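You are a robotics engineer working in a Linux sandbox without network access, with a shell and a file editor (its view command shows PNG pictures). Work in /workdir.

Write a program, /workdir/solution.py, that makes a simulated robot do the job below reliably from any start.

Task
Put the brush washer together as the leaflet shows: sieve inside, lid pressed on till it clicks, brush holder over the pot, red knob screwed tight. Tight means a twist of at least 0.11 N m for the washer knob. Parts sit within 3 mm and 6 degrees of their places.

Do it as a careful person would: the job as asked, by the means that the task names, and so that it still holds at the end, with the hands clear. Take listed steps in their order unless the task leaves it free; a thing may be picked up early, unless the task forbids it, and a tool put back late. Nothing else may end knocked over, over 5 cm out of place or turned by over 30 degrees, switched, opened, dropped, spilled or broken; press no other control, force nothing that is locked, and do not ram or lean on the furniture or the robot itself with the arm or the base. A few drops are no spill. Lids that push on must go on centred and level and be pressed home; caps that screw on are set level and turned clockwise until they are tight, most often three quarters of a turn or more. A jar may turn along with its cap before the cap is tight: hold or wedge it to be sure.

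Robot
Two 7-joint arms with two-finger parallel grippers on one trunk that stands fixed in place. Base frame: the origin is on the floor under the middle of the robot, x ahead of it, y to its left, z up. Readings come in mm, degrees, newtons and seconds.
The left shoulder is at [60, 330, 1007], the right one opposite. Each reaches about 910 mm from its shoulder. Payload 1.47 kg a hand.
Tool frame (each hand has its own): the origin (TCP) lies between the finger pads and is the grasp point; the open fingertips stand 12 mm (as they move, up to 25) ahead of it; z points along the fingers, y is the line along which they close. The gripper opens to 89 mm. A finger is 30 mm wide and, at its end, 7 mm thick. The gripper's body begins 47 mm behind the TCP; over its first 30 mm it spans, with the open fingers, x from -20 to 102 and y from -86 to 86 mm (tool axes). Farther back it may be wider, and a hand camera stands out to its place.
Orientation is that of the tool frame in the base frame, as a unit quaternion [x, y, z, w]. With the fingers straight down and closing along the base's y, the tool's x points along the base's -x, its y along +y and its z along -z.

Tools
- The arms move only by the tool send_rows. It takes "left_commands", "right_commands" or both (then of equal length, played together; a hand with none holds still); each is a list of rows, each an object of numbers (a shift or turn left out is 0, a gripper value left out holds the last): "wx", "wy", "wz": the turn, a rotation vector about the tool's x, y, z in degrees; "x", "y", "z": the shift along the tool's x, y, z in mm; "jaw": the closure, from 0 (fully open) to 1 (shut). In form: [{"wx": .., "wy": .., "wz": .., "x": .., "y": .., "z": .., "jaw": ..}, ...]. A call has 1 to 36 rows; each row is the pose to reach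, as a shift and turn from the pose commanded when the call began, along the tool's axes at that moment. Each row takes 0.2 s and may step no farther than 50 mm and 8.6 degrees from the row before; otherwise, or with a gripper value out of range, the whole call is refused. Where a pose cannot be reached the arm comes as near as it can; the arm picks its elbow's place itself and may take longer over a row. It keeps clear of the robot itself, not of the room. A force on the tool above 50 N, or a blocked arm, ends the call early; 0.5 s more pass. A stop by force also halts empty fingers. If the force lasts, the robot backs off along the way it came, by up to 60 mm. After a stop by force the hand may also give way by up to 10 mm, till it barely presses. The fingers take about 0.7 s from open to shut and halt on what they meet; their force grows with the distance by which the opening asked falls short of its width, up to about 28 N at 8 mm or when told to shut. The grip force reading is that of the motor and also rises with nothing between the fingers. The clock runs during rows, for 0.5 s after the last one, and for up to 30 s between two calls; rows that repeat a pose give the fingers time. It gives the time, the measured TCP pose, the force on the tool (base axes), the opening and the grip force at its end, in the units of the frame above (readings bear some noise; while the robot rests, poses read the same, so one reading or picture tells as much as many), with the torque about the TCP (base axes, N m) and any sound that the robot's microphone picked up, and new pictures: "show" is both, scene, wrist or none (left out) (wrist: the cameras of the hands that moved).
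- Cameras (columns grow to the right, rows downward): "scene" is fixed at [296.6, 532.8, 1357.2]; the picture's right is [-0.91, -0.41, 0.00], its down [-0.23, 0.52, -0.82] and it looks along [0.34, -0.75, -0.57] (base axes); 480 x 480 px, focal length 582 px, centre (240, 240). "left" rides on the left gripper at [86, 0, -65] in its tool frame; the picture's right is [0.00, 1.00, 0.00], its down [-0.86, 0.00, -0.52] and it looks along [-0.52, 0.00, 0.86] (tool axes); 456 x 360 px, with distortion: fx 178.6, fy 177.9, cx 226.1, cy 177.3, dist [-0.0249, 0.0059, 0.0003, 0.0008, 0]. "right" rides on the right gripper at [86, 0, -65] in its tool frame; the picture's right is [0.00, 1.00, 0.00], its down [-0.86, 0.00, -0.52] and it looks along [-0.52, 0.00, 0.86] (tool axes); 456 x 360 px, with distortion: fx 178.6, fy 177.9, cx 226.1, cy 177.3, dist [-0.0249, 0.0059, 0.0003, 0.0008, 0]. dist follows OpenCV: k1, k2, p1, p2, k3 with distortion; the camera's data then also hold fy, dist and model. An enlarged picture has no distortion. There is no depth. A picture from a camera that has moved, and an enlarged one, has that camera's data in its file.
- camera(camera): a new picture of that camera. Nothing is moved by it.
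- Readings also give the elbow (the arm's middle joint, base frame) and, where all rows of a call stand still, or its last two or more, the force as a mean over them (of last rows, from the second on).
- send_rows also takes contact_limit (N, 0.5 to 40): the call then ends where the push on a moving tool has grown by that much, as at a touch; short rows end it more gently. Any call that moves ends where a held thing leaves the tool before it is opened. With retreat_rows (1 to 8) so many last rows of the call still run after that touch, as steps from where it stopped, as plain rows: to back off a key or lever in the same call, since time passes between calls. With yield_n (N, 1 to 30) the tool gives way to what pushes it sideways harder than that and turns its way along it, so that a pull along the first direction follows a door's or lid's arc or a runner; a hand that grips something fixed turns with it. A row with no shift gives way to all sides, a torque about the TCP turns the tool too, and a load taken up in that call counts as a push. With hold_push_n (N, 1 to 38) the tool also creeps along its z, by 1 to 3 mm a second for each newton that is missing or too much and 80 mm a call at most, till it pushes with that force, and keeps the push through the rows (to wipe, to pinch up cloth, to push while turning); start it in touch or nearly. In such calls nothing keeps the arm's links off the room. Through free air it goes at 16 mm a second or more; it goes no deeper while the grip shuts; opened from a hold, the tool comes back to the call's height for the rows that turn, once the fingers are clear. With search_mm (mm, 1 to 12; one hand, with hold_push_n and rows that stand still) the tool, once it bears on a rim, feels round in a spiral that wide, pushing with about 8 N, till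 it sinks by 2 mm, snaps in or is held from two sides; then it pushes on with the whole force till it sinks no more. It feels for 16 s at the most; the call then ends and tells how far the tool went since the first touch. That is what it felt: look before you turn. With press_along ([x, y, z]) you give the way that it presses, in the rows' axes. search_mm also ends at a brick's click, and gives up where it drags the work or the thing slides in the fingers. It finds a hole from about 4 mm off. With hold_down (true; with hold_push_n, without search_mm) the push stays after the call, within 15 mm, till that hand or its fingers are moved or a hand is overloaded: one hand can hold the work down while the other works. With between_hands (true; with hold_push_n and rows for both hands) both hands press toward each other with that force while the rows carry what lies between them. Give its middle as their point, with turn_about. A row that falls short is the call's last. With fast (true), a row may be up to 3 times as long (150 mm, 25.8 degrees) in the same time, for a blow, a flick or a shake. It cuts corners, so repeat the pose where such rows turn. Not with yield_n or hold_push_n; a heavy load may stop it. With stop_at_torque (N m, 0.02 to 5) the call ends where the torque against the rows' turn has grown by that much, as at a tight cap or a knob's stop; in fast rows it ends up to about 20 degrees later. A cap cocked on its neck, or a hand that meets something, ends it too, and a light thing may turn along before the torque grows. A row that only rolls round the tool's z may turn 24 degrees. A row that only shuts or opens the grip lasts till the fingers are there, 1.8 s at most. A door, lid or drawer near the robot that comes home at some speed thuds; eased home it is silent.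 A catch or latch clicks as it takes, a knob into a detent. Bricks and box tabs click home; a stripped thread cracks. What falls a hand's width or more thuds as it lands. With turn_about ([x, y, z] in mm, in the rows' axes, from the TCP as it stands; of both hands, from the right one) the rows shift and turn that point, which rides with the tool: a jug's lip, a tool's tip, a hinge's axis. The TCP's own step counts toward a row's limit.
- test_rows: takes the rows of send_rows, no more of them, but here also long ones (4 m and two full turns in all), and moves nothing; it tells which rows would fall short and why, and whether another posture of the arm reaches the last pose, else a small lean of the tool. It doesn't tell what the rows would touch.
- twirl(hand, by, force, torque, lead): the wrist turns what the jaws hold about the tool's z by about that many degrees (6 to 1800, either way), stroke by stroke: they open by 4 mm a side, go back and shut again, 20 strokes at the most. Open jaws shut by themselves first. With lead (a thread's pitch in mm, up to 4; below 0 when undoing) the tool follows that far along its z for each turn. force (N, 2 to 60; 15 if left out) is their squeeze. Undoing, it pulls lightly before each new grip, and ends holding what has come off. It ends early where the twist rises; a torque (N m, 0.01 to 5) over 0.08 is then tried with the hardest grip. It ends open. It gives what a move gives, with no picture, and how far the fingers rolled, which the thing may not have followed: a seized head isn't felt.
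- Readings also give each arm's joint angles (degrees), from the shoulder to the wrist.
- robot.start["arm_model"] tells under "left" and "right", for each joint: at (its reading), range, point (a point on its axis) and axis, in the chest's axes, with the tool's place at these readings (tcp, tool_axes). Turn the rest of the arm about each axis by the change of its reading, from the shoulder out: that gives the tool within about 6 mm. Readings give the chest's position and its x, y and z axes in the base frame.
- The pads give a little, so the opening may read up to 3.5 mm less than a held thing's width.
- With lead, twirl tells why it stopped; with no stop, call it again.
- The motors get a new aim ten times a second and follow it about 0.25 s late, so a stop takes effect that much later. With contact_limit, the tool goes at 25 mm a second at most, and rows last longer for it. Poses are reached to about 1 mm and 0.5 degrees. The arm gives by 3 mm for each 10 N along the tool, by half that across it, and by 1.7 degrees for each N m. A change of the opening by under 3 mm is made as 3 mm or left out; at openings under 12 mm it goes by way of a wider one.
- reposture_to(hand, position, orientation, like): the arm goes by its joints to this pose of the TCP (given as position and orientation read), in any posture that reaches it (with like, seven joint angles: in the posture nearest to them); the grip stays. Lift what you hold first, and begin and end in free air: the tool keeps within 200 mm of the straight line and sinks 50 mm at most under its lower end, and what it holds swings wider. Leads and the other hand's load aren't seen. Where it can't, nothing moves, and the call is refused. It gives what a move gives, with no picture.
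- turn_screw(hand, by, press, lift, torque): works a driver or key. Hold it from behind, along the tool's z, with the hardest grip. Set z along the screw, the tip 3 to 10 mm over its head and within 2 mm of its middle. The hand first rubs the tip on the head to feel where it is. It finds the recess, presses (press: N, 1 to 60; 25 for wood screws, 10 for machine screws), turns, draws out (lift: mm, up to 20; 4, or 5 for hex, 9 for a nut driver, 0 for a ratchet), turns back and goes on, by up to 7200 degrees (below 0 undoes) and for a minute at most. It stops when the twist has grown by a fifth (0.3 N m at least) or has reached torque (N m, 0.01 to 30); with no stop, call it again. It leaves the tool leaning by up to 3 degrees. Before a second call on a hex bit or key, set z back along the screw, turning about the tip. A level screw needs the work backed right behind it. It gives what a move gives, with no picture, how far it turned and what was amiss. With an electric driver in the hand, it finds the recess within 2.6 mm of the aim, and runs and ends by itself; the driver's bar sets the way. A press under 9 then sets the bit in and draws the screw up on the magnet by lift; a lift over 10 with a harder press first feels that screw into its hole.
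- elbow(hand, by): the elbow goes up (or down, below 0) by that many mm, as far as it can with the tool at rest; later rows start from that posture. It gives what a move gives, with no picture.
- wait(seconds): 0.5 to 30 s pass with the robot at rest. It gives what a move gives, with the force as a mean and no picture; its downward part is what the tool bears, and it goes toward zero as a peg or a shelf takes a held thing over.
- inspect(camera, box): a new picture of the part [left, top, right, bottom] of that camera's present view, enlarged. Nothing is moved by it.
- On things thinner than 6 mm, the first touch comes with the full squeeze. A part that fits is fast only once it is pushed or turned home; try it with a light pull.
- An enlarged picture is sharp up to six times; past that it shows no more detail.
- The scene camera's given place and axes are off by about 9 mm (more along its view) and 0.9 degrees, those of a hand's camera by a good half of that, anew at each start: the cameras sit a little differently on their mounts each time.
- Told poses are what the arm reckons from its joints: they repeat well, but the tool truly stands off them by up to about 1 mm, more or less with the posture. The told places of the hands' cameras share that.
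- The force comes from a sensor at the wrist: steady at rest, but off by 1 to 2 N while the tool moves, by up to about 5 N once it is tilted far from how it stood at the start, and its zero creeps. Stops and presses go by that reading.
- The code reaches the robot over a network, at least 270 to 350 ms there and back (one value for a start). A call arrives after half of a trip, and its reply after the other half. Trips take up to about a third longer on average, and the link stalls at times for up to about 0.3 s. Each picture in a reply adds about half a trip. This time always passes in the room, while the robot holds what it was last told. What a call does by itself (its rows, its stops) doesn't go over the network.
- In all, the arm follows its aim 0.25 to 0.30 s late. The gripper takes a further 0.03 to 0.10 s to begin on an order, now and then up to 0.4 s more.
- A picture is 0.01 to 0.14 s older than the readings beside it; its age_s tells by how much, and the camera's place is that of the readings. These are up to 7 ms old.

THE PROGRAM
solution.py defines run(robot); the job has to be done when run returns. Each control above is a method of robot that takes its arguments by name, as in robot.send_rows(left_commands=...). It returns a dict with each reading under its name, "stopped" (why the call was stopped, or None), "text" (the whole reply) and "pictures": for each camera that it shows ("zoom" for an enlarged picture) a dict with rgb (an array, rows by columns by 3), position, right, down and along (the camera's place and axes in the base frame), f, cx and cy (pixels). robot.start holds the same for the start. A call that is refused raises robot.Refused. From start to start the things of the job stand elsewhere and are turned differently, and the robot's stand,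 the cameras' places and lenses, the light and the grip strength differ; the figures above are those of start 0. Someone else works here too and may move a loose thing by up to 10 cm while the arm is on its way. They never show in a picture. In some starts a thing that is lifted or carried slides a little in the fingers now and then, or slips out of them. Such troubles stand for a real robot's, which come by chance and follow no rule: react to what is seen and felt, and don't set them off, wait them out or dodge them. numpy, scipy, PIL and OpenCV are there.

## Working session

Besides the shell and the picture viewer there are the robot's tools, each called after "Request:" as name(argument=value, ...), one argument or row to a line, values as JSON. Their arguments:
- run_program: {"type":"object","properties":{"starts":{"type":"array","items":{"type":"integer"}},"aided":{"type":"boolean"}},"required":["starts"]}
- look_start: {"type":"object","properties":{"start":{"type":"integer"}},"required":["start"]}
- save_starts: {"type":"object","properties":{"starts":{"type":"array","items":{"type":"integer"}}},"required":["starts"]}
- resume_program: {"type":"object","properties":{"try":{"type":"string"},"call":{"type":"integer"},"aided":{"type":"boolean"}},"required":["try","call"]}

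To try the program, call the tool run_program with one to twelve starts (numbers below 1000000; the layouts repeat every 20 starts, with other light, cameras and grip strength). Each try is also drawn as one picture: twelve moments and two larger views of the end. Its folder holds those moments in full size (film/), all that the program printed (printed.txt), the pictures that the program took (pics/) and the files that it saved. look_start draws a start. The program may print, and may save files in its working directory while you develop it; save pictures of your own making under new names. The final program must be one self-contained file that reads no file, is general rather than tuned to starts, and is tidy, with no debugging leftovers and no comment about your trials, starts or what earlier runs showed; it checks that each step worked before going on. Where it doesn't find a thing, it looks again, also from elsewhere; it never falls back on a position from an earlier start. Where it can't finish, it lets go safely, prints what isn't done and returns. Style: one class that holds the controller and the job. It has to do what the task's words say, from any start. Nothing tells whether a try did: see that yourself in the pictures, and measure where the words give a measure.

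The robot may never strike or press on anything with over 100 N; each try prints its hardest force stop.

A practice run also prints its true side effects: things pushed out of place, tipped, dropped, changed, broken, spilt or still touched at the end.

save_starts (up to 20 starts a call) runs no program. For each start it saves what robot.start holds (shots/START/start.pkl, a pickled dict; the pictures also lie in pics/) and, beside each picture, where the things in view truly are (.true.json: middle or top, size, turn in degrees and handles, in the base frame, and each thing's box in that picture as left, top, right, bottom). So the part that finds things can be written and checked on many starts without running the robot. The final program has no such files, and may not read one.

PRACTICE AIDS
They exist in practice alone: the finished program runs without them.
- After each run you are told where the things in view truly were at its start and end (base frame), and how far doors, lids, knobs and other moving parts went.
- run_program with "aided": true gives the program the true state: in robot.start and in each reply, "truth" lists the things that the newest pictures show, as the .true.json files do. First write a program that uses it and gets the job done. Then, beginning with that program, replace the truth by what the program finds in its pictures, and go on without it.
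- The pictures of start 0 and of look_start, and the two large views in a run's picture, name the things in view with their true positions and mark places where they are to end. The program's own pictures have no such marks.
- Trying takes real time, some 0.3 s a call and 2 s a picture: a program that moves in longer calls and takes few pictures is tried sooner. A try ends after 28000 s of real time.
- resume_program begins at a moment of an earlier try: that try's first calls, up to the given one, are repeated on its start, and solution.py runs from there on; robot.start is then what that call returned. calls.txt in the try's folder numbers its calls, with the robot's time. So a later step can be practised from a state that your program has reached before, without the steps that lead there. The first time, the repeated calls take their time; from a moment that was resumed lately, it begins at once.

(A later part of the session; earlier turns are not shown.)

```bash
cd /workdir && cat src/p0_head.py src/p1_geom.py src/p1b_const.py src/p2_shapes.py src/p3_vision.py src/p4_parts.py
```

```text
"""Assembles the brush washer: sieve, lid, post, brush holder and knob.

Poses are 4 x 4 matrices in the base frame; lengths are in mm and angles in degrees.
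"""
from contextlib import suppress
from functools import lru_cache
from itertools import chain, product
from types import SimpleNamespace as Record

import cv2
import numpy as np
from scipy.ndimage import maximum_filter1d
from scipy.spatial.transform import Rotation


# ---- geometry ----

def shift(x=0.0, y=0.0, z=0.0):
    pose = np.eye(4)
    pose[:3, 3] = x, y, z
    return pose


def turn(x=0.0, y=0.0, z=0.0):
    """The pose that turns by this rotation vector."""
    pose = np.eye(4)
    pose[:3, :3] = cv2.Rodrigues(np.radians([x, y, z]))[0]
    return pose


def inv(pose):
    back = np.eye(4)
    back[:3, :3] = pose[:3, :3].T
    back[:3, 3] = -pose[:3, 3] @ pose[:3, :3]
    return back


def apply(pose, points):
    return np.asarray(points, float) @ pose[:3, :3].T + pose[:3, 3]


def unit(vectors):
    return vectors / np.maximum(np.linalg.norm(vectors, axis=-1, keepdims=True), 1e-9)


def rotvec(pose):
    return Rotation.from_matrix(pose[:3, :3]).as_rotvec(degrees=True)


def nudged(pose, step):
    """The pose shifted by step[:3] and turned about its origin by step[3:], in base axes."""
    moved = turn(*step[3:]) @ pose
    moved[:3, 3] = pose[:3, 3] + step[:3]
    return moved


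def offset(start, end):
    """The step for which nudged(start, step) is end."""
    return np.r_[end[:3, 3] - start[:3, 3], rotvec(end @ inv(start))]


def swing(start, end):
    """The shortest turn from one direction to another, as a rotation vector."""
    axis = np.cross(start, end)
    return unit(axis) * np.degrees(np.arctan2(np.linalg.norm(axis), np.dot(start, end)))


def heading(pose):
    return np.degrees(np.arctan2(pose[1, 0], pose[0, 0]))


def lean(pose):
    return np.degrees(np.arccos(np.clip(pose[2, 2], -1, 1)))


def wrap(angle, period=360):
    return (angle + period / 2) % period - period / 2


def ring(radius, z, count=8, x=0.0):
    angles = np.arange(count) * 2 * np.pi / count
    return np.c_[x + radius * np.cos(angles), radius * np.sin(angles), np.full(count, z)]


def changed(record, **fields):
    """A copy of the record with other values in these fields."""
    return Record(**{**vars(record), **fields})


UP = np.array([0.0, 0.0, 1.0])
DOWN = turn(y=180)
CORNERS = np.array([[1, 1], [1, -1], [-1, 1], [-1, -1]])


# ---- the robot and its work place ----

HANDS = {"left": 1, "right": -1}  # on which side of the robot each hand is
OTHER = {"left": "right", "right": "left"}
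CAMERA = shift(86, 0, -65) @ turn(z=90) @ turn(x=-31.1)  # as drawn, in the tool's frame
ROW_MM, ROW_DEGREES = 40, 8  # the longest step of a row
STRAIGHTEST_ELBOW, WIDEST_ROLL, MOST_TWIST = 35, 155, 25  # limits kept on joints 4, 7 and 3
STEEPEST = 72  # how far the tool may lean from pointing down
FINGER_ROOM = 24  # how much wider than a part the fingers open
HOVER = 65  # how far over a grip the hand arrives and leaves
SAG = 14  # how far a load may have slid down unseen
TABLE = 750.0
WORK_AREA = (280, 780), (-480, 440)
BLURS = 4, 3, 2, 1.2, 0.7, 0.4, 0.3  # over how many mm edges attract a shape, coarse to fine
GRID_MM, GRID_RIM = 2.0, 95  # a search grid's cell, and how many cells of margin it has


# ---- shapes ----

def bar(x, y, z, corner=0.0, hollow=False, edges="tbs"):
    """An upright prism over these ranges; edges names what shows: top, bottom, sides."""
    low, high = np.array([x, y, z], float).T
    return Record(middle=(low + high) / 2, half=(high - low) / 2, corner=corner,
                  hollow=hollow, edges=edges)


def square(side, z, x=0.0, **more):
    return bar((x - side / 2, x + side / 2), (-side / 2, side / 2), z, **more)


def disc(radius, z, x=0.0, y=0.0, **more):
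    return bar((x - radius, x + radius), (y - radius, y + radius), z, corner=radius, **more)


def outline(prism, spacing):
    """Points round a prism at its middle height, and the outline's directions there."""
    core = prism.half[:2] - prism.corner
    points, ways = [], []
    for quarter in range(4):
        frame = turn(z=90 * quarter)[:3, :3]
        out, along = core[quarter % 2], core[1 - quarter % 2]
        count = int(np.ceil(2 * along / spacing - 1e-6))
        span = max(along - 0.6, 0.0)
        for at in (np.arange(count) + 0.5) / max(count, 1) * 2 - 1:
            points.append(frame @ (out + prism.corner, at * span, 0))
            ways.append(frame[:, 1])
        rounded = prism.corner > core.min() / 4
        count = int(np.ceil(prism.corner * np.pi / 2 / spacing)) if rounded else 0
        for at in (np.arange(count) + 0.5) / max(count, 1) * np.pi / 2:
            cos, sin = np.cos(at), np.sin(at)
            points.append(frame @ (out + prism.corner * cos, along + prism.corner * sin, 0))
            ways.append(frame @ (-sin, cos, 0))
    return np.array(points) + prism.middle, np.array(ways)


def shape(*prisms):
    """A rigid shape, with points on its level edges and a cloud of points on its skin."""
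    points, ways, cloud = [np.zeros((0, 3))], [np.zeros((0, 3))], []
    for prism in prisms:
        rim, along = outline(prism, np.clip(prism.half[:2].sum() / 18, 1.2, 8))
        for edge, side in ("t", 1), ("b", -1):
            if edge in prism.edges:
                points.append(rim + side * prism.half[2] * UP)
                ways.append(along)
        if not prism.hollow:
            rim = outline(prism, 9)[0]
            if not prism.corner:
                rim = np.vstack([rim, prism.middle + np.c_[CORNERS, np.zeros(4)] * prism.half])
            for height in np.linspace(-1, 1, 2 + int(prism.half[2] / 5)):
                cloud.append(rim + height * prism.half[2] * UP)
    solids, cloud = [prism for prism in prisms if not prism.hollow], np.vstack(cloud)
    return Record(prisms=prisms, points=np.vstack(points), ways=np.vstack(ways),
                  cloud=cloud, low=cloud.min(0), high=cloud.max(0),
                  middles=np.array([p.middle for p in solids]),
                  cores=np.array([p.half - (p.corner, p.corner, 0) for p in solids]),
                  corners=np.array([p.corner for p in solids]))


def lying(form, pose):
    """A shape turned as in pose, lying on z = 0 with its middle over the origin."""
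    cloud = apply(pose, form.cloud)
    return shift(*-apply(pose, (form.low + form.high) / 2)[:2], -cloud[:, 2].min()) @ pose


def past_corner(a, b):
    """The signed distance from a square corner, given those from its two sides."""
    return np.hypot(np.maximum(a, 0), np.maximum(b, 0)) + np.minimum(np.maximum(a, b), 0)


def distance(form, points):
    """The signed distance of points from a shape, in the shape's frame; holes count as filled."""
    beyond = np.abs(points[..., None, :] - form.middles) - form.cores
    x, y, z = beyond[..., 0], beyond[..., 1], beyond[..., 2]
    return past_corner(past_corner(x, y) - form.corners, z).min(-1)


def edges(form, eye):
    """Points and directions of a shape's level edges and of its sides as seen from eye."""
    points, ways = [form.points], [form.ways]
    for prism in form.prisms:
        if "s" not in prism.edges:
            continue
        count = int(np.clip(prism.half[2] / 0.8, 3, 30))
        heights = ((np.arange(count) + 0.5) / count * 2 - 1) * (prism.half[2] - 0.6)
        pivots = prism.middle[:2] + CORNERS * (prism.half[:2] - prism.corner)
        rays = pivots - eye[:2]
        ranges = np.linalg.norm(rays, axis=1)
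        if np.all(np.abs(eye[:2] - prism.middle[:2]) < prism.half[:2] + 2):
            continue
        ahead = np.arctan2(*(prism.middle[:2] - eye[:2])[::-1])
        bearings = (np.arctan2(rays[:, 1], rays[:, 0]) - ahead + np.pi) % (2 * np.pi) - np.pi
        for side in 1, -1:
            grazing = bearings + side * np.arcsin(np.minimum(prism.corner / ranges, 1))
            outer = np.argmax(side * grazing)
            angle = ahead + grazing[outer]
            foot = pivots[outer] + side * prism.corner * np.array([-np.sin(angle), np.cos(angle)])
            points.append(np.c_[np.tile(foot, (count, 1)), prism.middle[2] + heights])
            ways.append(np.tile(UP, (count, 1)))
    return np.vstack(points), np.vstack(ways)


def unhidden(points, eye, bodies):
    """Which points no body hides from eye; bodies are pairs of a shape and its pose."""
    rays = unit(eye - points)
    ranges = np.linalg.norm(eye - points, axis=1) - 45
    free = np.ones(len(points), bool)
    for form, pose in bodies:
        starts, ways = apply(inv(pose), points), rays @ pose[:3, :3]
        gone = np.full(len(points), 0.4)
        going = np.flatnonzero(free)
        while len(going):
            gap = distance(form, starts[going] + gone[going, None] * ways[going])
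            free[going[gap < -0.1]] = False
            gone[going] += np.maximum(gap, 0.5 + 0.06 * gone[going])
            going = going[free[going] & (gone[going] < ranges[going])]
    return free


def separation(first, second, enough=30.0):
    """The least distance between two bodies, as far as it is under enough."""
    least = enough
    for (form, pose), (other, place) in (first, second), (second, first):
        points = apply(inv(pose) @ place, other.cloud)
        near = np.all((points > form.low - enough) & (points < form.high + enough), axis=1)
        least = distance(form, points[near]).min(initial=least)
    return least


# ---- fitting shapes to pictures ----

def project(view, points):
    """Pixels and depths of base-frame points."""
    local = apply(inv(view.pose), points)
    depths = np.maximum(local[..., 2], 1.0)
    return local[..., :2] / depths[..., None] * view.f + view.centre, depths


def framed(view, pixels, margin=2):
    last = np.array(view.rgb.shape[1::-1]) - 1
    return np.all((pixels > margin) & (pixels < last - margin), axis=-1)


def sample(image, pixels):
    return cv2.remap(image, pixels.astype(np.float32), None, cv2.INTER_LINEAR,
                     borderMode=cv2.BORDER_REPLICATE)


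def make_view(picture, pose, hands=()):
    """A picture with its camera's pose, its colour gradients and the hands that it may show."""
    smooth = cv2.GaussianBlur(picture["rgb"].astype(np.float32), (0, 0), 0.8)
    slopes = [cv2.Sobel(smooth, cv2.CV_32F, x, 1 - x, scale=1 / 8) for x in (1, 0)]
    grain = np.percentile(np.linalg.norm(slopes[0], axis=2), 35)
    return Record(pose=pose, f=picture["f"], centre=np.array([picture["cx"], picture["cy"]]) - 0.5,
                  rgb=smooth, slopes=slopes, grain=max(grain, 0.4), colours=colour_maps(smooth),
                  hands=list(hands), open=None, slack=(0.4, 0.08))


def visible_edges(view, form, pose, others):
    """The shape's edge points that the view shows, and their directions."""
    eye = view.pose[:3, 3]
    points, ways = edges(form, apply(inv(pose), eye))
    places = apply(pose, points)
    keep = framed(view, project(view, places)[0])
    keep &= np.abs(np.sum(unit(places - eye) * (ways @ pose[:3, :3].T), axis=1)) < 0.97
    keep[keep] = unhidden(places[keep], eye, [(form, pose), *others, *view.hands])
    return points[keep], ways[keep]


def match_edges(view, places, ways, reach):
    """Looks across projected edges; gives their pixels and normals, and the edges found there."""
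    pixels = project(view, places)[0]
    along = unit(project(view, places + 0.1 * ways)[0] - pixels)
    normals = along[:, ::-1] * (1, -1)
    steps = np.arange(-reach - 1, reach + 2)
    grid = pixels[:, None] + steps[:, None] * normals[:, None]
    right, down = (sum(sample(slope, grid + side * along[:, None]) for side in (-1.5, 0, 1.5)) / 3
                   for slope in view.slopes)
    across, astray = (np.linalg.norm(right * way[:, :1, None] + down * way[:, 1:, None], axis=2)
                      for way in (normals, along))
    before, here, after = across[:, :-2], across[:, 1:-1], across[:, 2:]
    strength = np.maximum(here - 2 * astray[:, 1:-1] - view.grain, 0)
    strength *= (here > before) & (here >= after) & framed(view, grid[:, 1:-1], 1)
    offsets = steps[1:-1] + 0.5 * (after - before) / np.maximum(2 * here - before - after, 1e-6)
    weights = strength / (strength + 3 * view.grain + 0.15 * strength.max(1, keepdims=True))
    best = np.argsort(-weights, axis=1)[:, :5]
    return Record(pixels=pixels, normals=normals, offsets=np.take_along_axis(offsets, best, 1),
                  weights=np.take_along_axis(weights, best, 1))


def pulls(gaps, weights, blur):
    """How far each edge point is drawn by the edges near it, and how firmly."""
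    shares = weights * np.exp(-0.5 * np.minimum(gaps / blur, 20) ** 2)
    total = shares.sum(1)
    return (shares * gaps).sum(1) / (total + 1e-9), total / (total + 0.15) * shares.max(1) ** 0.5


def pixel_slopes(view, places, normals, origin):
    """How pixels move along their normals as the places are nudged about origin."""
    local = apply(inv(view.pose), places)
    sideways = np.c_[normals, -np.sum(normals * local[:, :2], axis=1) / local[:, 2]]
    slopes = sideways * (view.f / local[:, 2:]) @ view.pose[:3, :3].T
    return np.c_[slopes, np.radians(np.cross(places - origin, slopes))]


def edge_equations(match, places, origin):
    """Normal equations for the steps of view, shape and stretch that put places on their edges."""
    view, normals = match.view, match.normals
    moved = np.sum((project(view, places)[0] - match.pixels) * normals, axis=1)
    gaps, trust = pulls(match.offsets - moved[:, None], match.weights, match.width)
    trust *= min(1, 100 / len(places)) / match.width ** 2
    own = pixel_slopes(view, places, normals, origin)
    slopes = np.c_[-pixel_slopes(view, places, normals, view.pose[:3, 3]), own,
                   own[:, 1] * (places[:, 1] - origin[1])]
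    return slopes.T * trust @ slopes, slopes.T @ (trust * gaps)


def fit(views, form, pose, slack, blurs, others=(), pivot=(0, 0, 0)):
    """Moves a shape till its edges lie on those in the views; the views give a little too.

    slack is how far it may well shift (mm), turn about the pivot in it (degrees) and stretch along
    y (a share). blurs are the distances (mm) over which edges attract, round by round. The score
    is the share of the edges that were found.
    """
    views = [changed(view) for view in views]
    body, stretch = Record(pose=pose @ shift(*pivot)), 0.0
    movers = [*views, body]
    anchors = [mover.pose for mover in movers]
    prior = np.hstack([*(np.repeat(view.slack, 3) for view in views), [*slack, 1e-6][:7]]) ** -2.0

    def placed(points):
        return (points - pivot) @ body.pose[:3, :3].T * (1, 1 + stretch, 1) + body.pose[:3, 3]

    for blur in blurs:
        matches = []
        for number, view in enumerate(views):
            points, ways = visible_edges(view, form, body.pose @ inv(shift(*pivot)), others)
            if len(points) < 8:
                continue
            places, ways = placed(points), ways @ body.pose[:3, :3].T
            width = max(blur * view.f / np.median(project(view, places)[1]), 0.8)
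            matches.append(changed(match_edges(view, places, ways, int(2.5 * width + 3)),
                                   view=view, points=points, width=width,
                                   index=np.r_[6 * number:6 * number + 6, -7:0]))
        for _ in range(3):
            returns = [offset(mover.pose, anchor) for mover, anchor in zip(movers, anchors)]
            normal, wanted = np.diag(prior), prior * np.hstack([*returns, -stretch])
            for match in matches:
                left, right = edge_equations(match, placed(match.points), body.pose[:3, 3])
                normal[np.ix_(match.index, match.index)] += left
                wanted[match.index] += right
            steps = np.linalg.solve(normal, wanted)
            stretch += steps[-1]
            for mover, step in zip(movers, steps[:-1].reshape(-1, 6)):
                mover.pose = nudged(mover.pose, step)
    hits = [(match.weights * (np.abs(match.offsets) < match.width + 0.4)).max(1) > 0.25
            for match in matches]
    return Record(form=form, pose=body.pose @ inv(shift(*pivot)), views=views,
                  seen=sum(map(len, hits)), score=np.concatenate(hits).mean() if hits else 0.0)


# ---- the hand and the things ----

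@lru_cache(maxsize=None)
def hand_shape(gap):
    """The gripper, in its tool frame, at this opening."""
    tip = fingertip(gap)
    body = [bar((-22, 40), (-64, 64), (-77, -47)),
            bar((-40, 40), (-62, 62), (-250, -77), corner=25),
            bar((70, 103), (-17, 17), (-88, -48)),
            bar((40, 100), (-10, 10), (-160, -88)),
            bar((-66, -40), (-25, 25), (-145, -80))]
    finger = [((-15, 16), (gap / 2, gap / 2 + 7), (tip - 18, tip)),
              ((-15, 16), (gap / 2, gap / 2 + 13), (tip - 46, tip - 16)),
              ((-18, 18), (gap / 2 + 4, gap / 2 + 26), (tip - 58, tip - 34)),
              ((-18, 18), (20, gap / 2 + 42), (-77, tip - 52))]
    return shape(*body, *(bar(x, np.sort(side * np.array(y)), z)
                          for side in (1, -1) for x, y, z in finger))


def fingertip(gap):
    """How far the fingertips stand ahead of the TCP; the fingers swing on 55 mm links."""
    return np.sqrt(55 ** 2 - (gap / 2 - 8.5) ** 2) - 29.7


def open_fingers():
    """The outline of the wide open fingers that the hand's own camera sees."""
    lines = [((-14.11, 44.39, -22), 2, 29), ((-9, 44.42, 10.28), 0, 19),
             ((15.73, 46.6, 9.77), 1, 3.6), ((16.28, 51.33, -3), 2, 11),
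             ((8.28, 58.31, -22), 2, 13)]
    form = shape(disc(1, (-60, -59), edges=""))
    for start, axis, length in lines:
        way = np.eye(3)[axis]
        line = start + np.linspace(0, length, max(4, int(length)))[:, None] * way
        form.points = np.vstack([form.points, line, line * (1, -1, 1)])
        form.ways = np.vstack([form.ways, np.tile(way, (2 * len(line), 1))])
    return form


def thing(prisms, period, colours, falls=()):
    """A thing in its own frame, standing on z = 0.

    Edges in capitals show only once it has tipped over. period is the turn about z after which it
    looks the same (0 if round), colours has points where it shows a colour, and falls has the
    rotation vectors by which it may have tipped.
    """
    form = shape(*prisms)
    tipped = shape(*(changed(prism, edges=prism.edges.lower()) for prism in prisms))
    return Record(form=form, tipped=tipped, period=period, colours=colours,
                  middle=(form.low + form.high) / 2,
                  falls=[lying(form, turn(*fall)) for fall in falls])


def pitches(*angles):
    return [(0, angle, 0) for angle in angles]


POT_AXIS, SOCKET_AXIS, HOLDER_HOLE = -16.0, 54.1, 50.55

THINGS = {
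    "board": thing(
        [bar((-145, 145), (-100, 100), (0, 6), edges="t"),
         bar((-145, 145), (93.2, 100), (6, 17.8), edges="t"),
         bar((-116, -84), (24.2, 56), (6, 31), edges="ts")],
        360, {"brown": [(x, y, 6) for x in (-135, -45, 45, 135) for y in (-90, -5, 80)]}),
    "pot": thing(
        [bar((-72, 72), (-54, 54), (2.9, 7.4), corner=20.7, edges="tb"),
         disc(44.86, (7.4, 78), x=POT_AXIS, edges="ts"),
         disc(43.14, (10, 78), x=POT_AXIS, hollow=True, edges="t"),
         square(21.65, (7.4, 47.85), x=SOCKET_AXIS, edges="ts"),
         square(12.8, (8, 47.85), x=SOCKET_AXIS, hollow=True, edges="t")],
        360, {"blue": [(x, side * y, 7) for side in (1, -1)
                       for x, y in ((62, 36), (45, 44), (25, 45), (-58, 42))],
              "dark": ring(6, 48, 3, SOCKET_AXIS)}),
    "sieve": thing(
        [disc(40.4, (0, 15.75), edges="tBS"), disc(2, (15.75, 70.5), edges="s"),
         disc(6.76, (70.5, 87.1))],
        0, {"grey": ring(27, 16, 6), "dark": ring(2, 82, 3)},
        pitches(12, 25, 40, 55, 75, 90, 102, 114)),
    "lid": thing(
        [disc(49.05, (0, 11.5), edges="tsB"), disc(26.04, (12.05, 29)),
         disc(22.85, (0, 29), hollow=True, edges="t"), disc(45.5, (0, 9), hollow=True, edges="B")],
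        0, {"blue": ring(40, 12, 12)},
        pitches(12, 25, 40, 55, 150, 165, 180)),
    "post": thing(
        [square(11.55, (0.3, 139.5), corner=0.3),
         square(7.6, (139.5, 150.6), corner=0.2, edges="ts"),
         disc(2.97, (150.6, 165.3), edges="s"), disc(2, (165.3, 166), edges="t")],
        90, {"grey": [(0, 0, z) for z in range(8, 150, 14)]},
        pitches(62, 72, 82, 90, 98, 108, 118)),
    "holder": thing(
        [bar((-61.5, 61.5), (-8.8, 8.8), (0, 11.8), edges="tsB"),
         square(9.35, (0, 11.8), x=HOLDER_HOLE, hollow=True, edges="tB"),
         bar((-58, 11), (-21, -8.8), (0, 11.5), edges="")],
        360, {"dark": [(x, 0, 6) for x in range(-55, 56, 10)]},
        [*pitches(-28, -14, 14, 28, 152, 166, 180, 194, 208), (-90, 0, 0)]),
    "knob": thing(
        [disc(13.2, (5, 13), edges="s"), disc(12.8, (4.6, 14), edges="t"),
         disc(12.9, (4.6, 5.6), edges="b"), disc(8.2, (0, 4.6), edges="BS"),
         disc(3.2, (0, 14), hollow=True, edges="t"), disc(4.3, (0, 3), hollow=True, edges="B")],
        0, {"red": ring(7, 9), "not red": ring(26, 9, 6)},
        pitches(25, 50, 90, 150, 180)),
}

# The small features that tell one end of a bar from the other, and their weight in a match.
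COILS = [bar((x, x + 0.1), (-19, -11), (7, 8), edges="t") for x in range(-53, 8, 6)]
SHAFT, *STUD = THINGS["post"].form.prisms
MARKS = {
    "holder": [(shape(*COILS), 0.3)],
    "post": [(shape(changed(SHAFT, corner=0.0, edges="t"), *STUD), 0.5),
             (shape(changed(SHAFT, corner=0.0, edges="b")), 0.2)],
}


def marked(name, found, others=()):
    """A factor that is 1 where a fit also explains the thing's marks."""
    factor = 1.0
    for marks, weight in MARKS.get(name, []):
        score = fit(found.views, marks, found.pose, [0.01] * 6, [1], others).score
        factor *= 1 - weight * (1 - score)
    return factor


def form_of(name, pose):
    return THINGS[name].form if lean(pose) < 45 else THINGS[name].tipped


def middle(name, pose):
    return apply(pose, THINGS[name].middle)
```

```bash
cd /workdir && cat src/p5_search.py src/p6_job.py src/c0_init.py src/c1_arm.py src/c2_see.py
```

```text
# ---- searching pictures for things ----

def colour_maps(rgb):
    """For each colour, how much every pixel has it; the bright tablecloth counts as white."""
    pixels = rgb.reshape(-1, 3)[::7]
    brightness = pixels.min(1)
    white = np.median(pixels[brightness >= np.percentile(brightness, 85)], axis=0)
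    red, green, blue = np.moveaxis(rgb / white + 0.02, 2, 0)
    top, least = np.max([red, green, blue], axis=0), np.min([red, green, blue], axis=0)
    redness, warmth = (red - green) / (red + green), (red - blue) / (red + blue)

    def ramp(value, off, on):
        return np.clip((value - off) / (on - off), 0, 1).astype(np.float32)

    return {"blue": ramp(warmth, -0.08, -0.2), "red": ramp(redness, 0.24, 0.34),
            "not red": ramp(redness, 0.34, 0.24),
            "brown": ramp(warmth, 0.08, 0.18) * ramp(redness, 0.38, 0.3),
            "dark": ramp(top, 0.6, 0.42) * ramp(top - least, 0.12, 0.06),
            "grey": ramp(1 - least / top, 0.3, 0.18) * ramp(top, 0.25, 0.4)}


def tint(views, name, pose, others):
    """How well the views show the thing's own colours; a standing post mirrors what is round it."""
    if name == "post" and lean(pose) < 45:
        return 1.0
    shares = []
    for view, (hue, spots) in product(views, THINGS[name].colours.items()):
        if hue == "not red":
            continue
        places = apply(pose, spots)
        pixels = project(view, places)[0]
        keep = framed(view, pixels) & unhidden(places, view.pose[:3, 3], [*others, *view.hands])
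        shares += list(sample(view.colours[hue], pixels[None])[0, keep])
    return np.mean(shares) if shares else 0.0


def open_pixels(view):
    """A map that is 1 where no hand is in the picture."""
    height, width = view.rgb.shape[:2]
    grid = np.meshgrid(np.linspace(0, width, 57), np.linspace(0, height, 45))
    pixels = np.dstack(grid).reshape(-1, 2)
    rays = unit(np.c_[(pixels - view.centre) / view.f, np.ones(len(pixels))])
    free = unhidden(apply(view.pose, 260 * rays), view.pose[:3, 3], view.hands)
    free = cv2.erode(free.reshape(45, 57).astype(np.float32), np.ones((3, 3), np.uint8))
    return cv2.resize(free, (width, height))


def around(point, reach):
    return [(at - reach, at + reach) for at in point[:2]]


def level_maps(views, grid, height):
    """What the views show on a level plane: edges by their direction (0 to 7), and colours."""
    points = np.dstack([grid, np.full(grid.shape[:2], height)])
    sums, total = {}, 0.05
    for view in views:
        pixels = project(view, points)[0]
        weight = framed(view, pixels) * sample(view.open, pixels)
        flat = sample(view.rgb, pixels)
        along_x, along_y = (cv2.Sobel(flat, cv2.CV_32F, k, 1 - k, scale=1 / 8) for k in (0, 1))
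        slopes = [np.linalg.norm(np.cos(a) * along_y - np.sin(a) * along_x, axis=2)
                  for a in np.arange(8) * np.pi / 8]
        maps = {name: sample(image, pixels) for name, image in view.colours.items()}
        for k in range(8):
            edge = np.maximum(slopes[k] - 2 * slopes[k - 4] - view.grain, 0)
            edge = (edge / (edge + 8 + 2 * view.grain)).astype(np.float32)
            maps[k] = cv2.blur(cv2.dilate(edge, np.ones((2, 2), np.uint8)), (2, 2), anchor=(0, 0))
        sums = {key: sums.get(key, 0) + weight * image for key, image in maps.items()}
        total = total + weight
    return {key: np.pad(image / total, GRID_RIM).astype(np.float32) for key, image in sums.items()}


def top_edges(name, rest):
    """Evenly spread points on the level edges that a thing shows from above, and their ways."""
    form, eye = form_of(name, rest), apply(inv(rest), 1500 * UP)
    points, ways = edges(form, eye)
    keep = unhidden(points, eye, [(form, np.eye(4))]) & (np.abs(ways @ rest[2, :3]) < 0.6)
    points, ways = points[keep], ways[keep]
    keep = np.unique(np.round(points / 7), axis=0, return_index=True)[1]
    keep = keep[np.linspace(0, len(keep) - 1, min(len(keep), 70)).astype(int)]
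    return points[keep], ways[keep]


def candidates(views, name, rests, area, floor):
    """The poses in which a thing that rests on the floor fits the views best, with their scores."""
    for view in views:
        if view.open is None:
            view.open = open_pixels(view)
    grid = np.dstack(np.meshgrid(*(np.arange(*span, GRID_MM) for span in area), indexing="ij"))
    rows, columns = grid.shape[:2]
    colours = THINGS[name].colours
    spots, hues = np.vstack(list(colours.values())), [hue for hue in colours for _ in colours[hue]]
    levels, found = {}, []

    def mean_of(points, keys):
        """For each cell of the grid, the mean of the maps of these keys at these offsets."""
        total = np.zeros((rows, columns), np.float32)
        for point, key in zip(points, keys):
            level = 6 * round(point[2] / 6)
            if level not in levels:
                levels[level] = level_maps(views, grid, floor + level)
            i, j = np.round(point[:2] / GRID_MM).astype(int) + GRID_RIM
            total += levels[level][key][i:i + rows, j:j + columns]
        return total / len(points)

    for rest in rests:
        points, ways = top_edges(name, rest)
        step = np.degrees(4 / np.linalg.norm(apply(rest, points)[:, :2], axis=1).max())
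        round_from_above = THINGS[name].period == 0 and abs(rest[2, 2]) > 0.99
        best, best_yaw = np.zeros((2, rows, columns), np.float32)
        for yaw in [0] if round_from_above else np.arange(0, 360, step):
            pose = turn(z=yaw) @ rest
            turned = ways @ pose[:3, :3].T
            bins = np.round(np.arctan2(turned[:, 1], turned[:, 0]) * 8 / np.pi).astype(int) % 8
            score = mean_of(apply(pose, points), bins) * mean_of(apply(pose, spots), hues)
            best_yaw[score > best] = yaw
            best = np.maximum(best, score)
        for _ in range(3):
            i, j = np.unravel_index(best.argmax(), best.shape)
            found.append((best[i, j], shift(*grid[i, j], floor) @ turn(z=best_yaw[i, j]) @ rest))
            best[max(i - 8, 0):i + 9, max(j - 8, 0):j + 9] = 0
    return found


def track(name, form, views, pose, pads, handicap):
    """Fits a gripped part that lay at pose, and may have slid along z or swung about the pads.

    The search widens only as far as it has to, and a new pose must win by the handicap. The
    holder may also have rolled between the fingers, and the post may spin on its round stud.
    """
    overlap = max(pads.reach - apply(pose, form.cloud)[:, 2].min(), 1)
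    askew, spins = name == "holder" and pads.spare > 0.25, name == "post" and pads.spare < -5
    slack = [0.8, 0.4, 2, 4 if askew else 0.5, 2.5, 8 if spins else 0.5,
             0.04 if name == "lid" else 1e-4]

    def guesses(sideways, step, tilts):
        moves = product(sideways, np.arange(0, overlap, step), (0, -9, 9) if askew else [0], tilts)
        return [shift(x, 0, z) @ pads.pose @ turn(roll, tilt) @ inv(pads.pose) @ pose
                for x, z, roll, tilt in moves]

    def ranked(starts, views, slack, blurs):
        """Fits from all of these starts, the best first."""
        trials = [fit(views, form, start, slack, blurs, pivot=apply(inv(start), pads.pose[:3, 3]))
                  for start in starts]
        for trial in trials:
            change = np.linalg.norm(apply(trial.pose - pose, form.cloud), axis=1).max()
            trial.score *= trial.seen / (trial.seen + 10)
            trial.rank = trial.score * (marked(name, trial) if name == "post" else 1)
            trial.rank -= handicap * min(change / 6, 1) + 0.001 * change
        return sorted(trials, key=lambda trial: -trial.rank)

    def better(best, starts):
        return max(best, ranked(starts, views, slack, BLURS[2:])[0], key=lambda trial: trial.rank)

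    best = ranked([pose], views, slack, BLURS[4:])[0]
    if best.rank < 0.78:
        best = better(best, guesses([0], 4, [0]))
    if best.rank < 0.72:
        best = better(best, guesses([0], 4, (-5, 5, -10, 10)))
    if best.rank < 0.5:
        starts = guesses(range(-14, 15, 7), 6, range(-24, 25, 6))
        rough = ranked(starts, views[:1], [4, *slack[1:]], BLURS[1:4])
        best = better(best, [trial.pose for trial in rough[:8]])
    if spins:
        best = better(best, [best.pose @ turn(z=spin) for spin in range(-40, 41, 10)])
    return best


# ---- the parts and how they are held ----

def hold(name, width, points, slant, lowest=1.2, tip=(0, 0, 0), halfway=()):
    """The ways to grip a part at these points while it lies tipped by this rotation vector.

    The fingers close along a level line and lean by up to slant, their tips no deeper than lowest
    over the part's underside. halfway: how it may be put down if it can't be righted at once.
    """
    rest, reach, grips = lying(THINGS[name].form, turn(*tip)), fingertip(width), []
    flips = (0, 180) if any(tip) or THINGS[name].period == 360 else (0,)
    tilts = range(-slant, slant + 1, 10)
    for (number, point), flip, tilt in product(enumerate(points), flips, tilts):
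        centred = shift(*apply(rest, point)) @ turn(z=flip) @ turn(y=tilt) @ DOWN
        poses = [centred @ shift(z=20 - reach)]
        if centred[2, 3] < lowest + 25:
            pose = centred @ shift(np.clip(tilt / 3, -9, 9), 0, 7 - reach)
            rise = lowest - apply(pose, [(-15, 0, reach), (16, 0, reach)])[:, 2].min()
            shallowest = 7 if THINGS[name].period else 7 - abs(tilt) / 12
            poses = [shift(z=rise + more) @ pose for more in np.arange(0, shallowest, 1.6)]
        grips += [Record(pose=inv(rest) @ pose, width=width, cost=6 * (number + higher) + abs(tilt))
                  for higher, pose in enumerate(poses)]
    return Record(rest=rest, grips=sorted(grips, key=lambda grip: grip.cost),
                  halfway=[turn(*each) for each in halfway])


POT_RIM, POST_TOP = ring(45, 78, x=POT_AXIS), np.vstack([ring(9, 125), ring(9, 166)])
HOLDER_END = [(30, 0, 6), (45, 0, 6)]

# The parts in the leaflet's order. seat: its place in the pot's frame; base: the thing that takes
# it; mouth and foot: where the base and the part meet; entry: how far over its seat they meet;
# home: under which height over its seat it is in; resting: how it lies there once let go.
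PARTS = {
    "sieve": Record(
        seat=shift(POT_AXIS, 0, 9.2), base="pot", mouth=POT_RIM, foot=ring(41, 8),
        entry=69, home=5, resting=np.eye(4),
        holds=[hold("sieve", 13.5, [(0, 0, 79)], 40),
               hold("sieve", 13.5, [(0, 0, 79)], 60, tip=(0, -90, 0), halfway=pitches(-30)),
               hold("sieve", 13.5, [(0, 0, 79)], 60, tip=(0, -114, 0), halfway=pitches(-30, -90))]),
    "lid": Record(
        seat=shift(POT_AXIS, 0, 67.5), base="pot", mouth=POT_RIM, foot=ring(49, 0),
        entry=10.5, home=5, resting=np.eye(4),
        holds=[hold("lid", 52, [(0, 0, 20)], 30, lowest=13.6),
               hold("lid", 4, [(0, 47, 4)], 60, lowest=21.5, tip=(0, 180, 0),
                    halfway=pitches(45, -45, 60, -60, 68, -68))]),
    "post": Record(
        seat=shift(SOCKET_AXIS, 0, 8), base="pot", mouth=ring(16, 48, x=SOCKET_AXIS),
        foot=ring(9, 0), entry=40, home=5, resting=np.eye(4),
        holds=[hold("post", 12, [(0, 0, 123)], 40),
               hold("post", 12, [(0, 0, z) for z in (120, 95, 70, 45, 20)], 60, tip=(0, -90, 0))]),
    "holder": Record(
        seat=shift(SOCKET_AXIS - HOLDER_HOLE, 0, 148), base="post", mouth=POST_TOP,
        foot=ring(11, 0, x=HOLDER_HOLE), entry=26, home=5,
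        resting=shift(HOLDER_HOLE) @ turn(y=-6.5) @ shift(-HOLDER_HOLE, 0, 0.5),
        holds=[hold("holder", 18, HOLDER_END, 20, lowest=1.5),
               hold("holder", 12, HOLDER_END, 20, tip=(-90, 0, 0),
                    halfway=[(-45, 0, 0), (-52, 0, 0)]),
               hold("holder", 18, HOLDER_END, 60, tip=(0, 180, 0),
                    halfway=pitches(-55, -68, -78))]),
    "knob": Record(
        seat=shift(SOCKET_AXIS, 0, 160), base="post", mouth=POST_TOP, foot=ring(13, 0),
        entry=14, home=7.5, resting=shift(z=6),
        holds=[hold("knob", 26, [(0, 0, 7)], 30, lowest=2.4),
               hold("knob", 26, [(0, 0, 9)], 60, tip=(0, -90, 0), halfway=pitches(-15)),
               hold("knob", 26, [(0, 0, 9)], 60, tip=(0, 180, 0), halfway=pitches(-90))]),
}
LEANS = {"post": (4, 8), "holder": (12, 4), "knob": (25, 6)}  # how much, and in how many ways
BLOCK = shift(-100, 40, 6)  # where the post stands on the board
ON_THE_POT = 50, 79, 96  # heights at which a fallen part may come to lie
SNUG, TIGHT = 0.07, 0.17  # twists on the knob, in N m
POST_PLAY, STRAIGHT = 3.5, 2.5  # how far the post turns in its socket, and the holder may be off
SIDESTEPS = [(0, 0), (-20, 0), (0, 35), (0, -35), (-60, 25), (-60, -25), (-20, 60), (-20, -60),
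             (45, 45), (45, -45)]  # where the hand may go for a second view
ROUNDS = 24  # how often the job is taken up again after a setback


def turns(name, pose):
    """The poses in which a thing looks just as it does in this one."""
    return [pose @ turn(z=angle) for angle in range(0, 360, THINGS[name].period or 15)]


def look_alikes(name, pose):
    """The pose, and those that are easily taken for it: end for end, upside down or slid along."""
    centre = shift(*THINGS[name].middle * (1, 0, 1))
    flips = {"holder": [(0, 0, 180), (0, 180, 0), (180, 0, 0), (90, 0, 0), (-90, 0, 0)],
             "knob": [(180, 0, 0)], "lid": [(180, 0, 0)], "post": [(180, 0, 0)]}.get(name, [])
    slides = sorted(range(-48, 49, 8), key=abs) if name == "post" else [0]
    return [pose @ shift(z=slide) @ centre @ turn(*flip) @ inv(centre)
            for slide in slides for flip in [(0, 0, 0), *flips]]


def leanings(pose, tilt, count):
    """The pose, and so many round it that lean by tilt."""
    return [pose, *(pose @ turn(*way) for way in ring(tilt, 0, count))]


def nearest_hold(name, pose):
    """The hold for the way in which the part lies, and the pose turned about its axis to match."""
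    return max(product(PARTS[name].holds, turns(name, pose)),
               key=lambda pair: pair[0].rest[2, :3] @ pair[1][2, :3])


def settled(name, pose, floor):
    """The nearest pose in which the part lies flat on a floor."""
    best, pose = nearest_hold(name, pose)
    tipped = turn(*swing(pose[:3, :3] @ best.rest[2, :3], UP)) @ pose
    return shift(*middle(name, pose)[:2], floor) @ lying(THINGS[name].form, tipped)


def unrolled(name, pose):
    """The pose into which a lying bar rolls as the fingers shut on its sides."""
    if name != "holder" and (name != "post" or lean(pose) < 45):
        return pose
    length = 0 if name == "holder" else 2
    side = min((pose[:3, k] for k in range(3) if k != length), key=lambda side: abs(side[2]))
    level = unit(np.cross(UP, pose[:3, length]))
    centre = shift(*apply(pose, THINGS[name].middle * (1, 0, 1)))
    return centre @ turn(*swing(side, level * np.sign(level @ side))) @ inv(centre) @ pose


def raised(pose, height):
    """The pose, lifted if it is lower than this."""
    return shift(z=max(height - pose[2, 3], 0)) @ pose


def backed(tool, by):
    """The tool drawn back upward, without moving along the line on which it closes."""
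    return shift(*by * unit(UP - tool[2, 1] * tool[:3, 1])) @ tool


class Setback(Exception):
    """A step did not work out; the robot has to look round before it goes on."""


class Washer:
    """Drives the two arms and does the job."""

    def __init__(self, robot):
        self.robot = robot
        self.start = robot.start
        self.readings = dict(robot.start)
        self.chest = shift(*robot.start["chest position"])
        self.chest[:3, :3] = np.transpose(robot.start["chest axes"])
        self.mount = {hand: CAMERA for hand in HANDS}
        self.poses = {}  # of the things that have been seen and are not held
        self.astray = set()  # parts that may lie anywhere and anyhow
        self.last_place = {}
        self.fitted = []
        self.held = None
        self.clicked = False
        self.tight = False
        self.tightenings = 0

    # ---- arms ----

    def call(self, control, **arguments):
        """Uses one of the robot's controls and keeps its readings."""
        try:
            reply = getattr(self.robot, control)(**arguments)
        except self.robot.Refused as refusal:
            raise Setback(f"{control} was refused: {refusal}") from refusal
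        self.readings.update(reply)
        if self.held and self.held.name == "lid" and "snap" in str(reply.get("heard")):
            self.clicked = True
        return reply

    def tool(self, hand):
        pose = shift(*self.readings[hand + "_position"])
        pose[:3, :3] = Rotation.from_quat(self.readings[hand + "_orientation"]).as_matrix()
        return pose

    def gap(self, hand):
        return self.readings[hand + "_finger_gap"]

    def joints(self, hand):
        return self.readings[hand + "_joint angles"]

    def wind(self, hand):
        """How far the wrist is rolled."""
        return self.joints(hand)[6]

    def hand_body(self, hand):
        return hand_shape(round(self.gap(hand))), self.tool(hand)

    def forward(self, hand, joints):
        """Tool positions, tool axes and Jacobians for rows of joint angles."""
        arm = self.start["arm_model"][hand]
        axes, origin = np.tile(self.chest[:3, :3], (len(joints), 1, 1)), self.chest[:3, 3]
        pivots, spins = [], []
        for point, axis, angles in zip(arm["point"], arm["axis"], (joints - arm["at"]).T):
            pivots.append(axes @ point + origin)
            spins.append(axes @ axis)
            axes = axes @ Rotation.from_rotvec(np.outer(angles, axis), degrees=True).as_matrix()
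            origin = pivots[-1] - axes @ point
        places = axes @ arm["tcp"] + origin
        pivots, spins = np.stack(pivots, 1), np.stack(spins, 1)
        sweeps = np.radians(np.cross(spins, places[:, None] - pivots))
        jacobians = np.concatenate([sweeps, 4 * spins], axis=2).transpose(0, 2, 1)
        return places, axes @ np.transpose(arm["tool_axes"]), jacobians

    def postures(self, hand, poses):
        """Elbow-up joint angles for tool poses, and the degrees left to the nearest limit."""
        poses = np.reshape(poses, (-1, 4, 4))
        joints = np.tile([0.0, -5, 0, 105, 0, 75, 0], (len(poses), 1))
        first = self.start["arm_model"][hand]
        rays = poses[:, :3, 3] - 200 * poses[:, :3, 2] - apply(self.chest, first["point"][0])
        joints[:, 0] = np.degrees(np.arctan2(rays[:, 1], rays[:, 0])) * first["axis"][0][2]
        axes = self.forward(hand, joints)[1]
        roll = axes.transpose(0, 2, 1) @ poses[:, :3, :3]
        joints[:, 6] = self.roll_sense(hand) * np.degrees(
            np.arctan2(roll[:, 1, 0] - roll[:, 0, 1], roll[:, 0, 0] + roll[:, 1, 1]))
        for count in range(30):
            places, axes, jacobians = self.forward(hand, joints)
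            twists = Rotation.from_matrix(poses[:, :3, :3] @ axes.transpose(0, 2, 1))
            errors = np.c_[poses[:, :3, 3] - places, 4 * twists.as_rotvec(degrees=True)]
            drift = -joints * [0, 0, 0.3 if count < 22 else 0, 0, 0, 0, 0]
            squares = jacobians @ jacobians.transpose(0, 2, 1) + 0.05 * np.eye(6)
            wanted = errors[..., None] - jacobians @ drift[..., None]
            steps = (jacobians.transpose(0, 2, 1) @ np.linalg.solve(squares, wanted))[..., 0]
            steps += drift
            joints += steps * np.minimum(1, 20 / (np.abs(steps).max(1, keepdims=True) + 1e-9))
        joints[:, 6] = wrap(joints[:, 6])
        low, high = np.array(first["range"], float).T
        low[3], low[6], high[6] = STRAIGHTEST_ELBOW, -WIDEST_ROLL, WIDEST_ROLL
        spare = np.minimum(joints - low, high - joints).min(1)
        return joints, np.where(np.linalg.norm(errors, axis=1) < 1, spare, -100.0)

    def roll_sense(self, hand):
        arm = self.start["arm_model"][hand]
        return np.sign(np.dot(arm["axis"][6], arm["tool_axes"][2]))

    def path(self, hand, start, goal, wind=None):
        """Poses along a straight line, rolling the way round that the wrist allows."""
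        tip = swing(start[:3, 2], goal[:3, 2])
        roll = heading(inv(turn(*tip) @ start) @ goal)
        if wind is not None:
            needed = self.roll_sense(hand) * (self.postures(hand, goal)[0][0, 6] - wind)
            roll += 360 * round((needed - roll) / 360)
        way = goal[:3, 3] - start[:3, 3]
        count = max(np.linalg.norm(way) / ROW_MM, np.hypot(np.linalg.norm(tip), roll) / ROW_DEGREES)
        count = int(np.ceil(max(count, 1)))
        return [nudged(start, np.r_[way, tip] * part) @ turn(z=roll * part)
                for part in np.arange(1, count + 1) / count]

    def follow(self, hand, poses, gap=None, **limits):
        """Sends the tool through poses; gives the last reply."""
        for first in range(0, len(poses), 21):
            batch, rows = poses[first:first + 21], []
            for pose in batch:
                step = inv(self.tool(hand)) @ pose
                numbers = np.r_[step[:3, 3], rotvec(step)].tolist()
                rows.append(dict(zip(("x", "y", "z", "wx", "wy", "wz"), numbers)))
                if gap is not None:
                    rows[-1]["jaw"] = float(np.clip(1 - gap / 89, 0, 1))
            reply = self.call("send_rows", **{hand + "_commands": rows}, **limits)
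            if reply["stopped"] or not self.near(hand, batch[-1], 8):
                break
        return reply

    def move(self, hand, goal, **more):
        return self.follow(hand, self.path(hand, self.tool(hand), goal), **more)

    def creep(self, hand, goal, step, **limits):
        """A straight move in rows of so many mm."""
        start = self.tool(hand)
        way = offset(start, goal)
        count = int(np.ceil(max(np.linalg.norm(way[:3]) / step, 1)))
        poses = [nudged(start, way * k / count) for k in range(1, count + 1)]
        return self.follow(hand, poses, **limits)

    def open_to(self, hand, gap):
        return self.follow(hand, [self.tool(hand)], gap=gap)

    def press(self, hand, force, seconds, **more):
        """Pushes straight down with this force."""
        return self.follow(hand, [self.tool(hand)] * round(seconds / 0.2), hold_push_n=force,
                           press_along=(-self.tool(hand)[2, :3]).tolist(), **more)

    # ---- cameras ----

    def look(self, hand, points, margin=6.0):
        """An enlarged view of these points and so many mm round them, or None if out of sight."""
        lens = self.start["pictures"][hand]
        camera = self.tool(hand) @ self.mount[hand]
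        local = apply(inv(camera), points)
        local = local[local[:, 2] > 20]
        if not len(local):
            return None
        rays = np.clip(local[:, :2] / local[:, 2:], -1.5, 1.5)
        rays *= 1 + lens["dist"][0] * np.sum(rays ** 2, axis=1, keepdims=True)
        pixels = rays * lens["f"] + (lens["cx"], lens["cy"])
        size = np.array(lens["rgb"].shape[1::-1])
        rim = margin * lens["f"] / local[:, 2].min()
        low, high = np.clip(pixels.min(0) - rim, 0, size), np.clip(pixels.max(0) + rim, 0, size)
        if np.any(high - low < 2):
            return None
        half = size * np.clip(((high - low) / size).max(), 1 / 6, 1) / 2
        middle = np.clip((low + high) / 2, half, size - half)
        box = np.round(np.r_[middle - half, middle + half]).astype(int).tolist()
        picture = self.call("inspect", camera=hand, box=box)["pictures"]["zoom"]
        loads = [(THINGS[self.held.name].form, self.load_pose())] if self.held else []
        return make_view(picture, camera, [*map(self.hand_body, HANDS), *loads])

    def calibrate(self, hand):
        """Finds where the hand's camera truly sits, from how it sees the open fingers."""
        form = open_fingers()
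        self.open_to(hand, 89)
        tool = self.tool(hand)
        view = self.look(hand, apply(tool, form.points), margin=14)
        trials, blurs = [], (3, 2, 1.2, 0.6, 0.3, 0.2, 0.1)
        for depth, step in product(range(-24, 25, 6), [(0, 0), (5, 0), (-5, 0), (0, 5), (0, -5)]):
            guess = changed(view, pose=CAMERA @ shift(*step, depth), hands=[], slack=(8, 0.4))
            trials.append(fit([guess], form, np.eye(4), [1e-3] * 6, blurs))
        best = max(trials, key=lambda trial: trial.score)
        if best.score > 0.8:
            self.mount[hand] = best.views[0].pose
```

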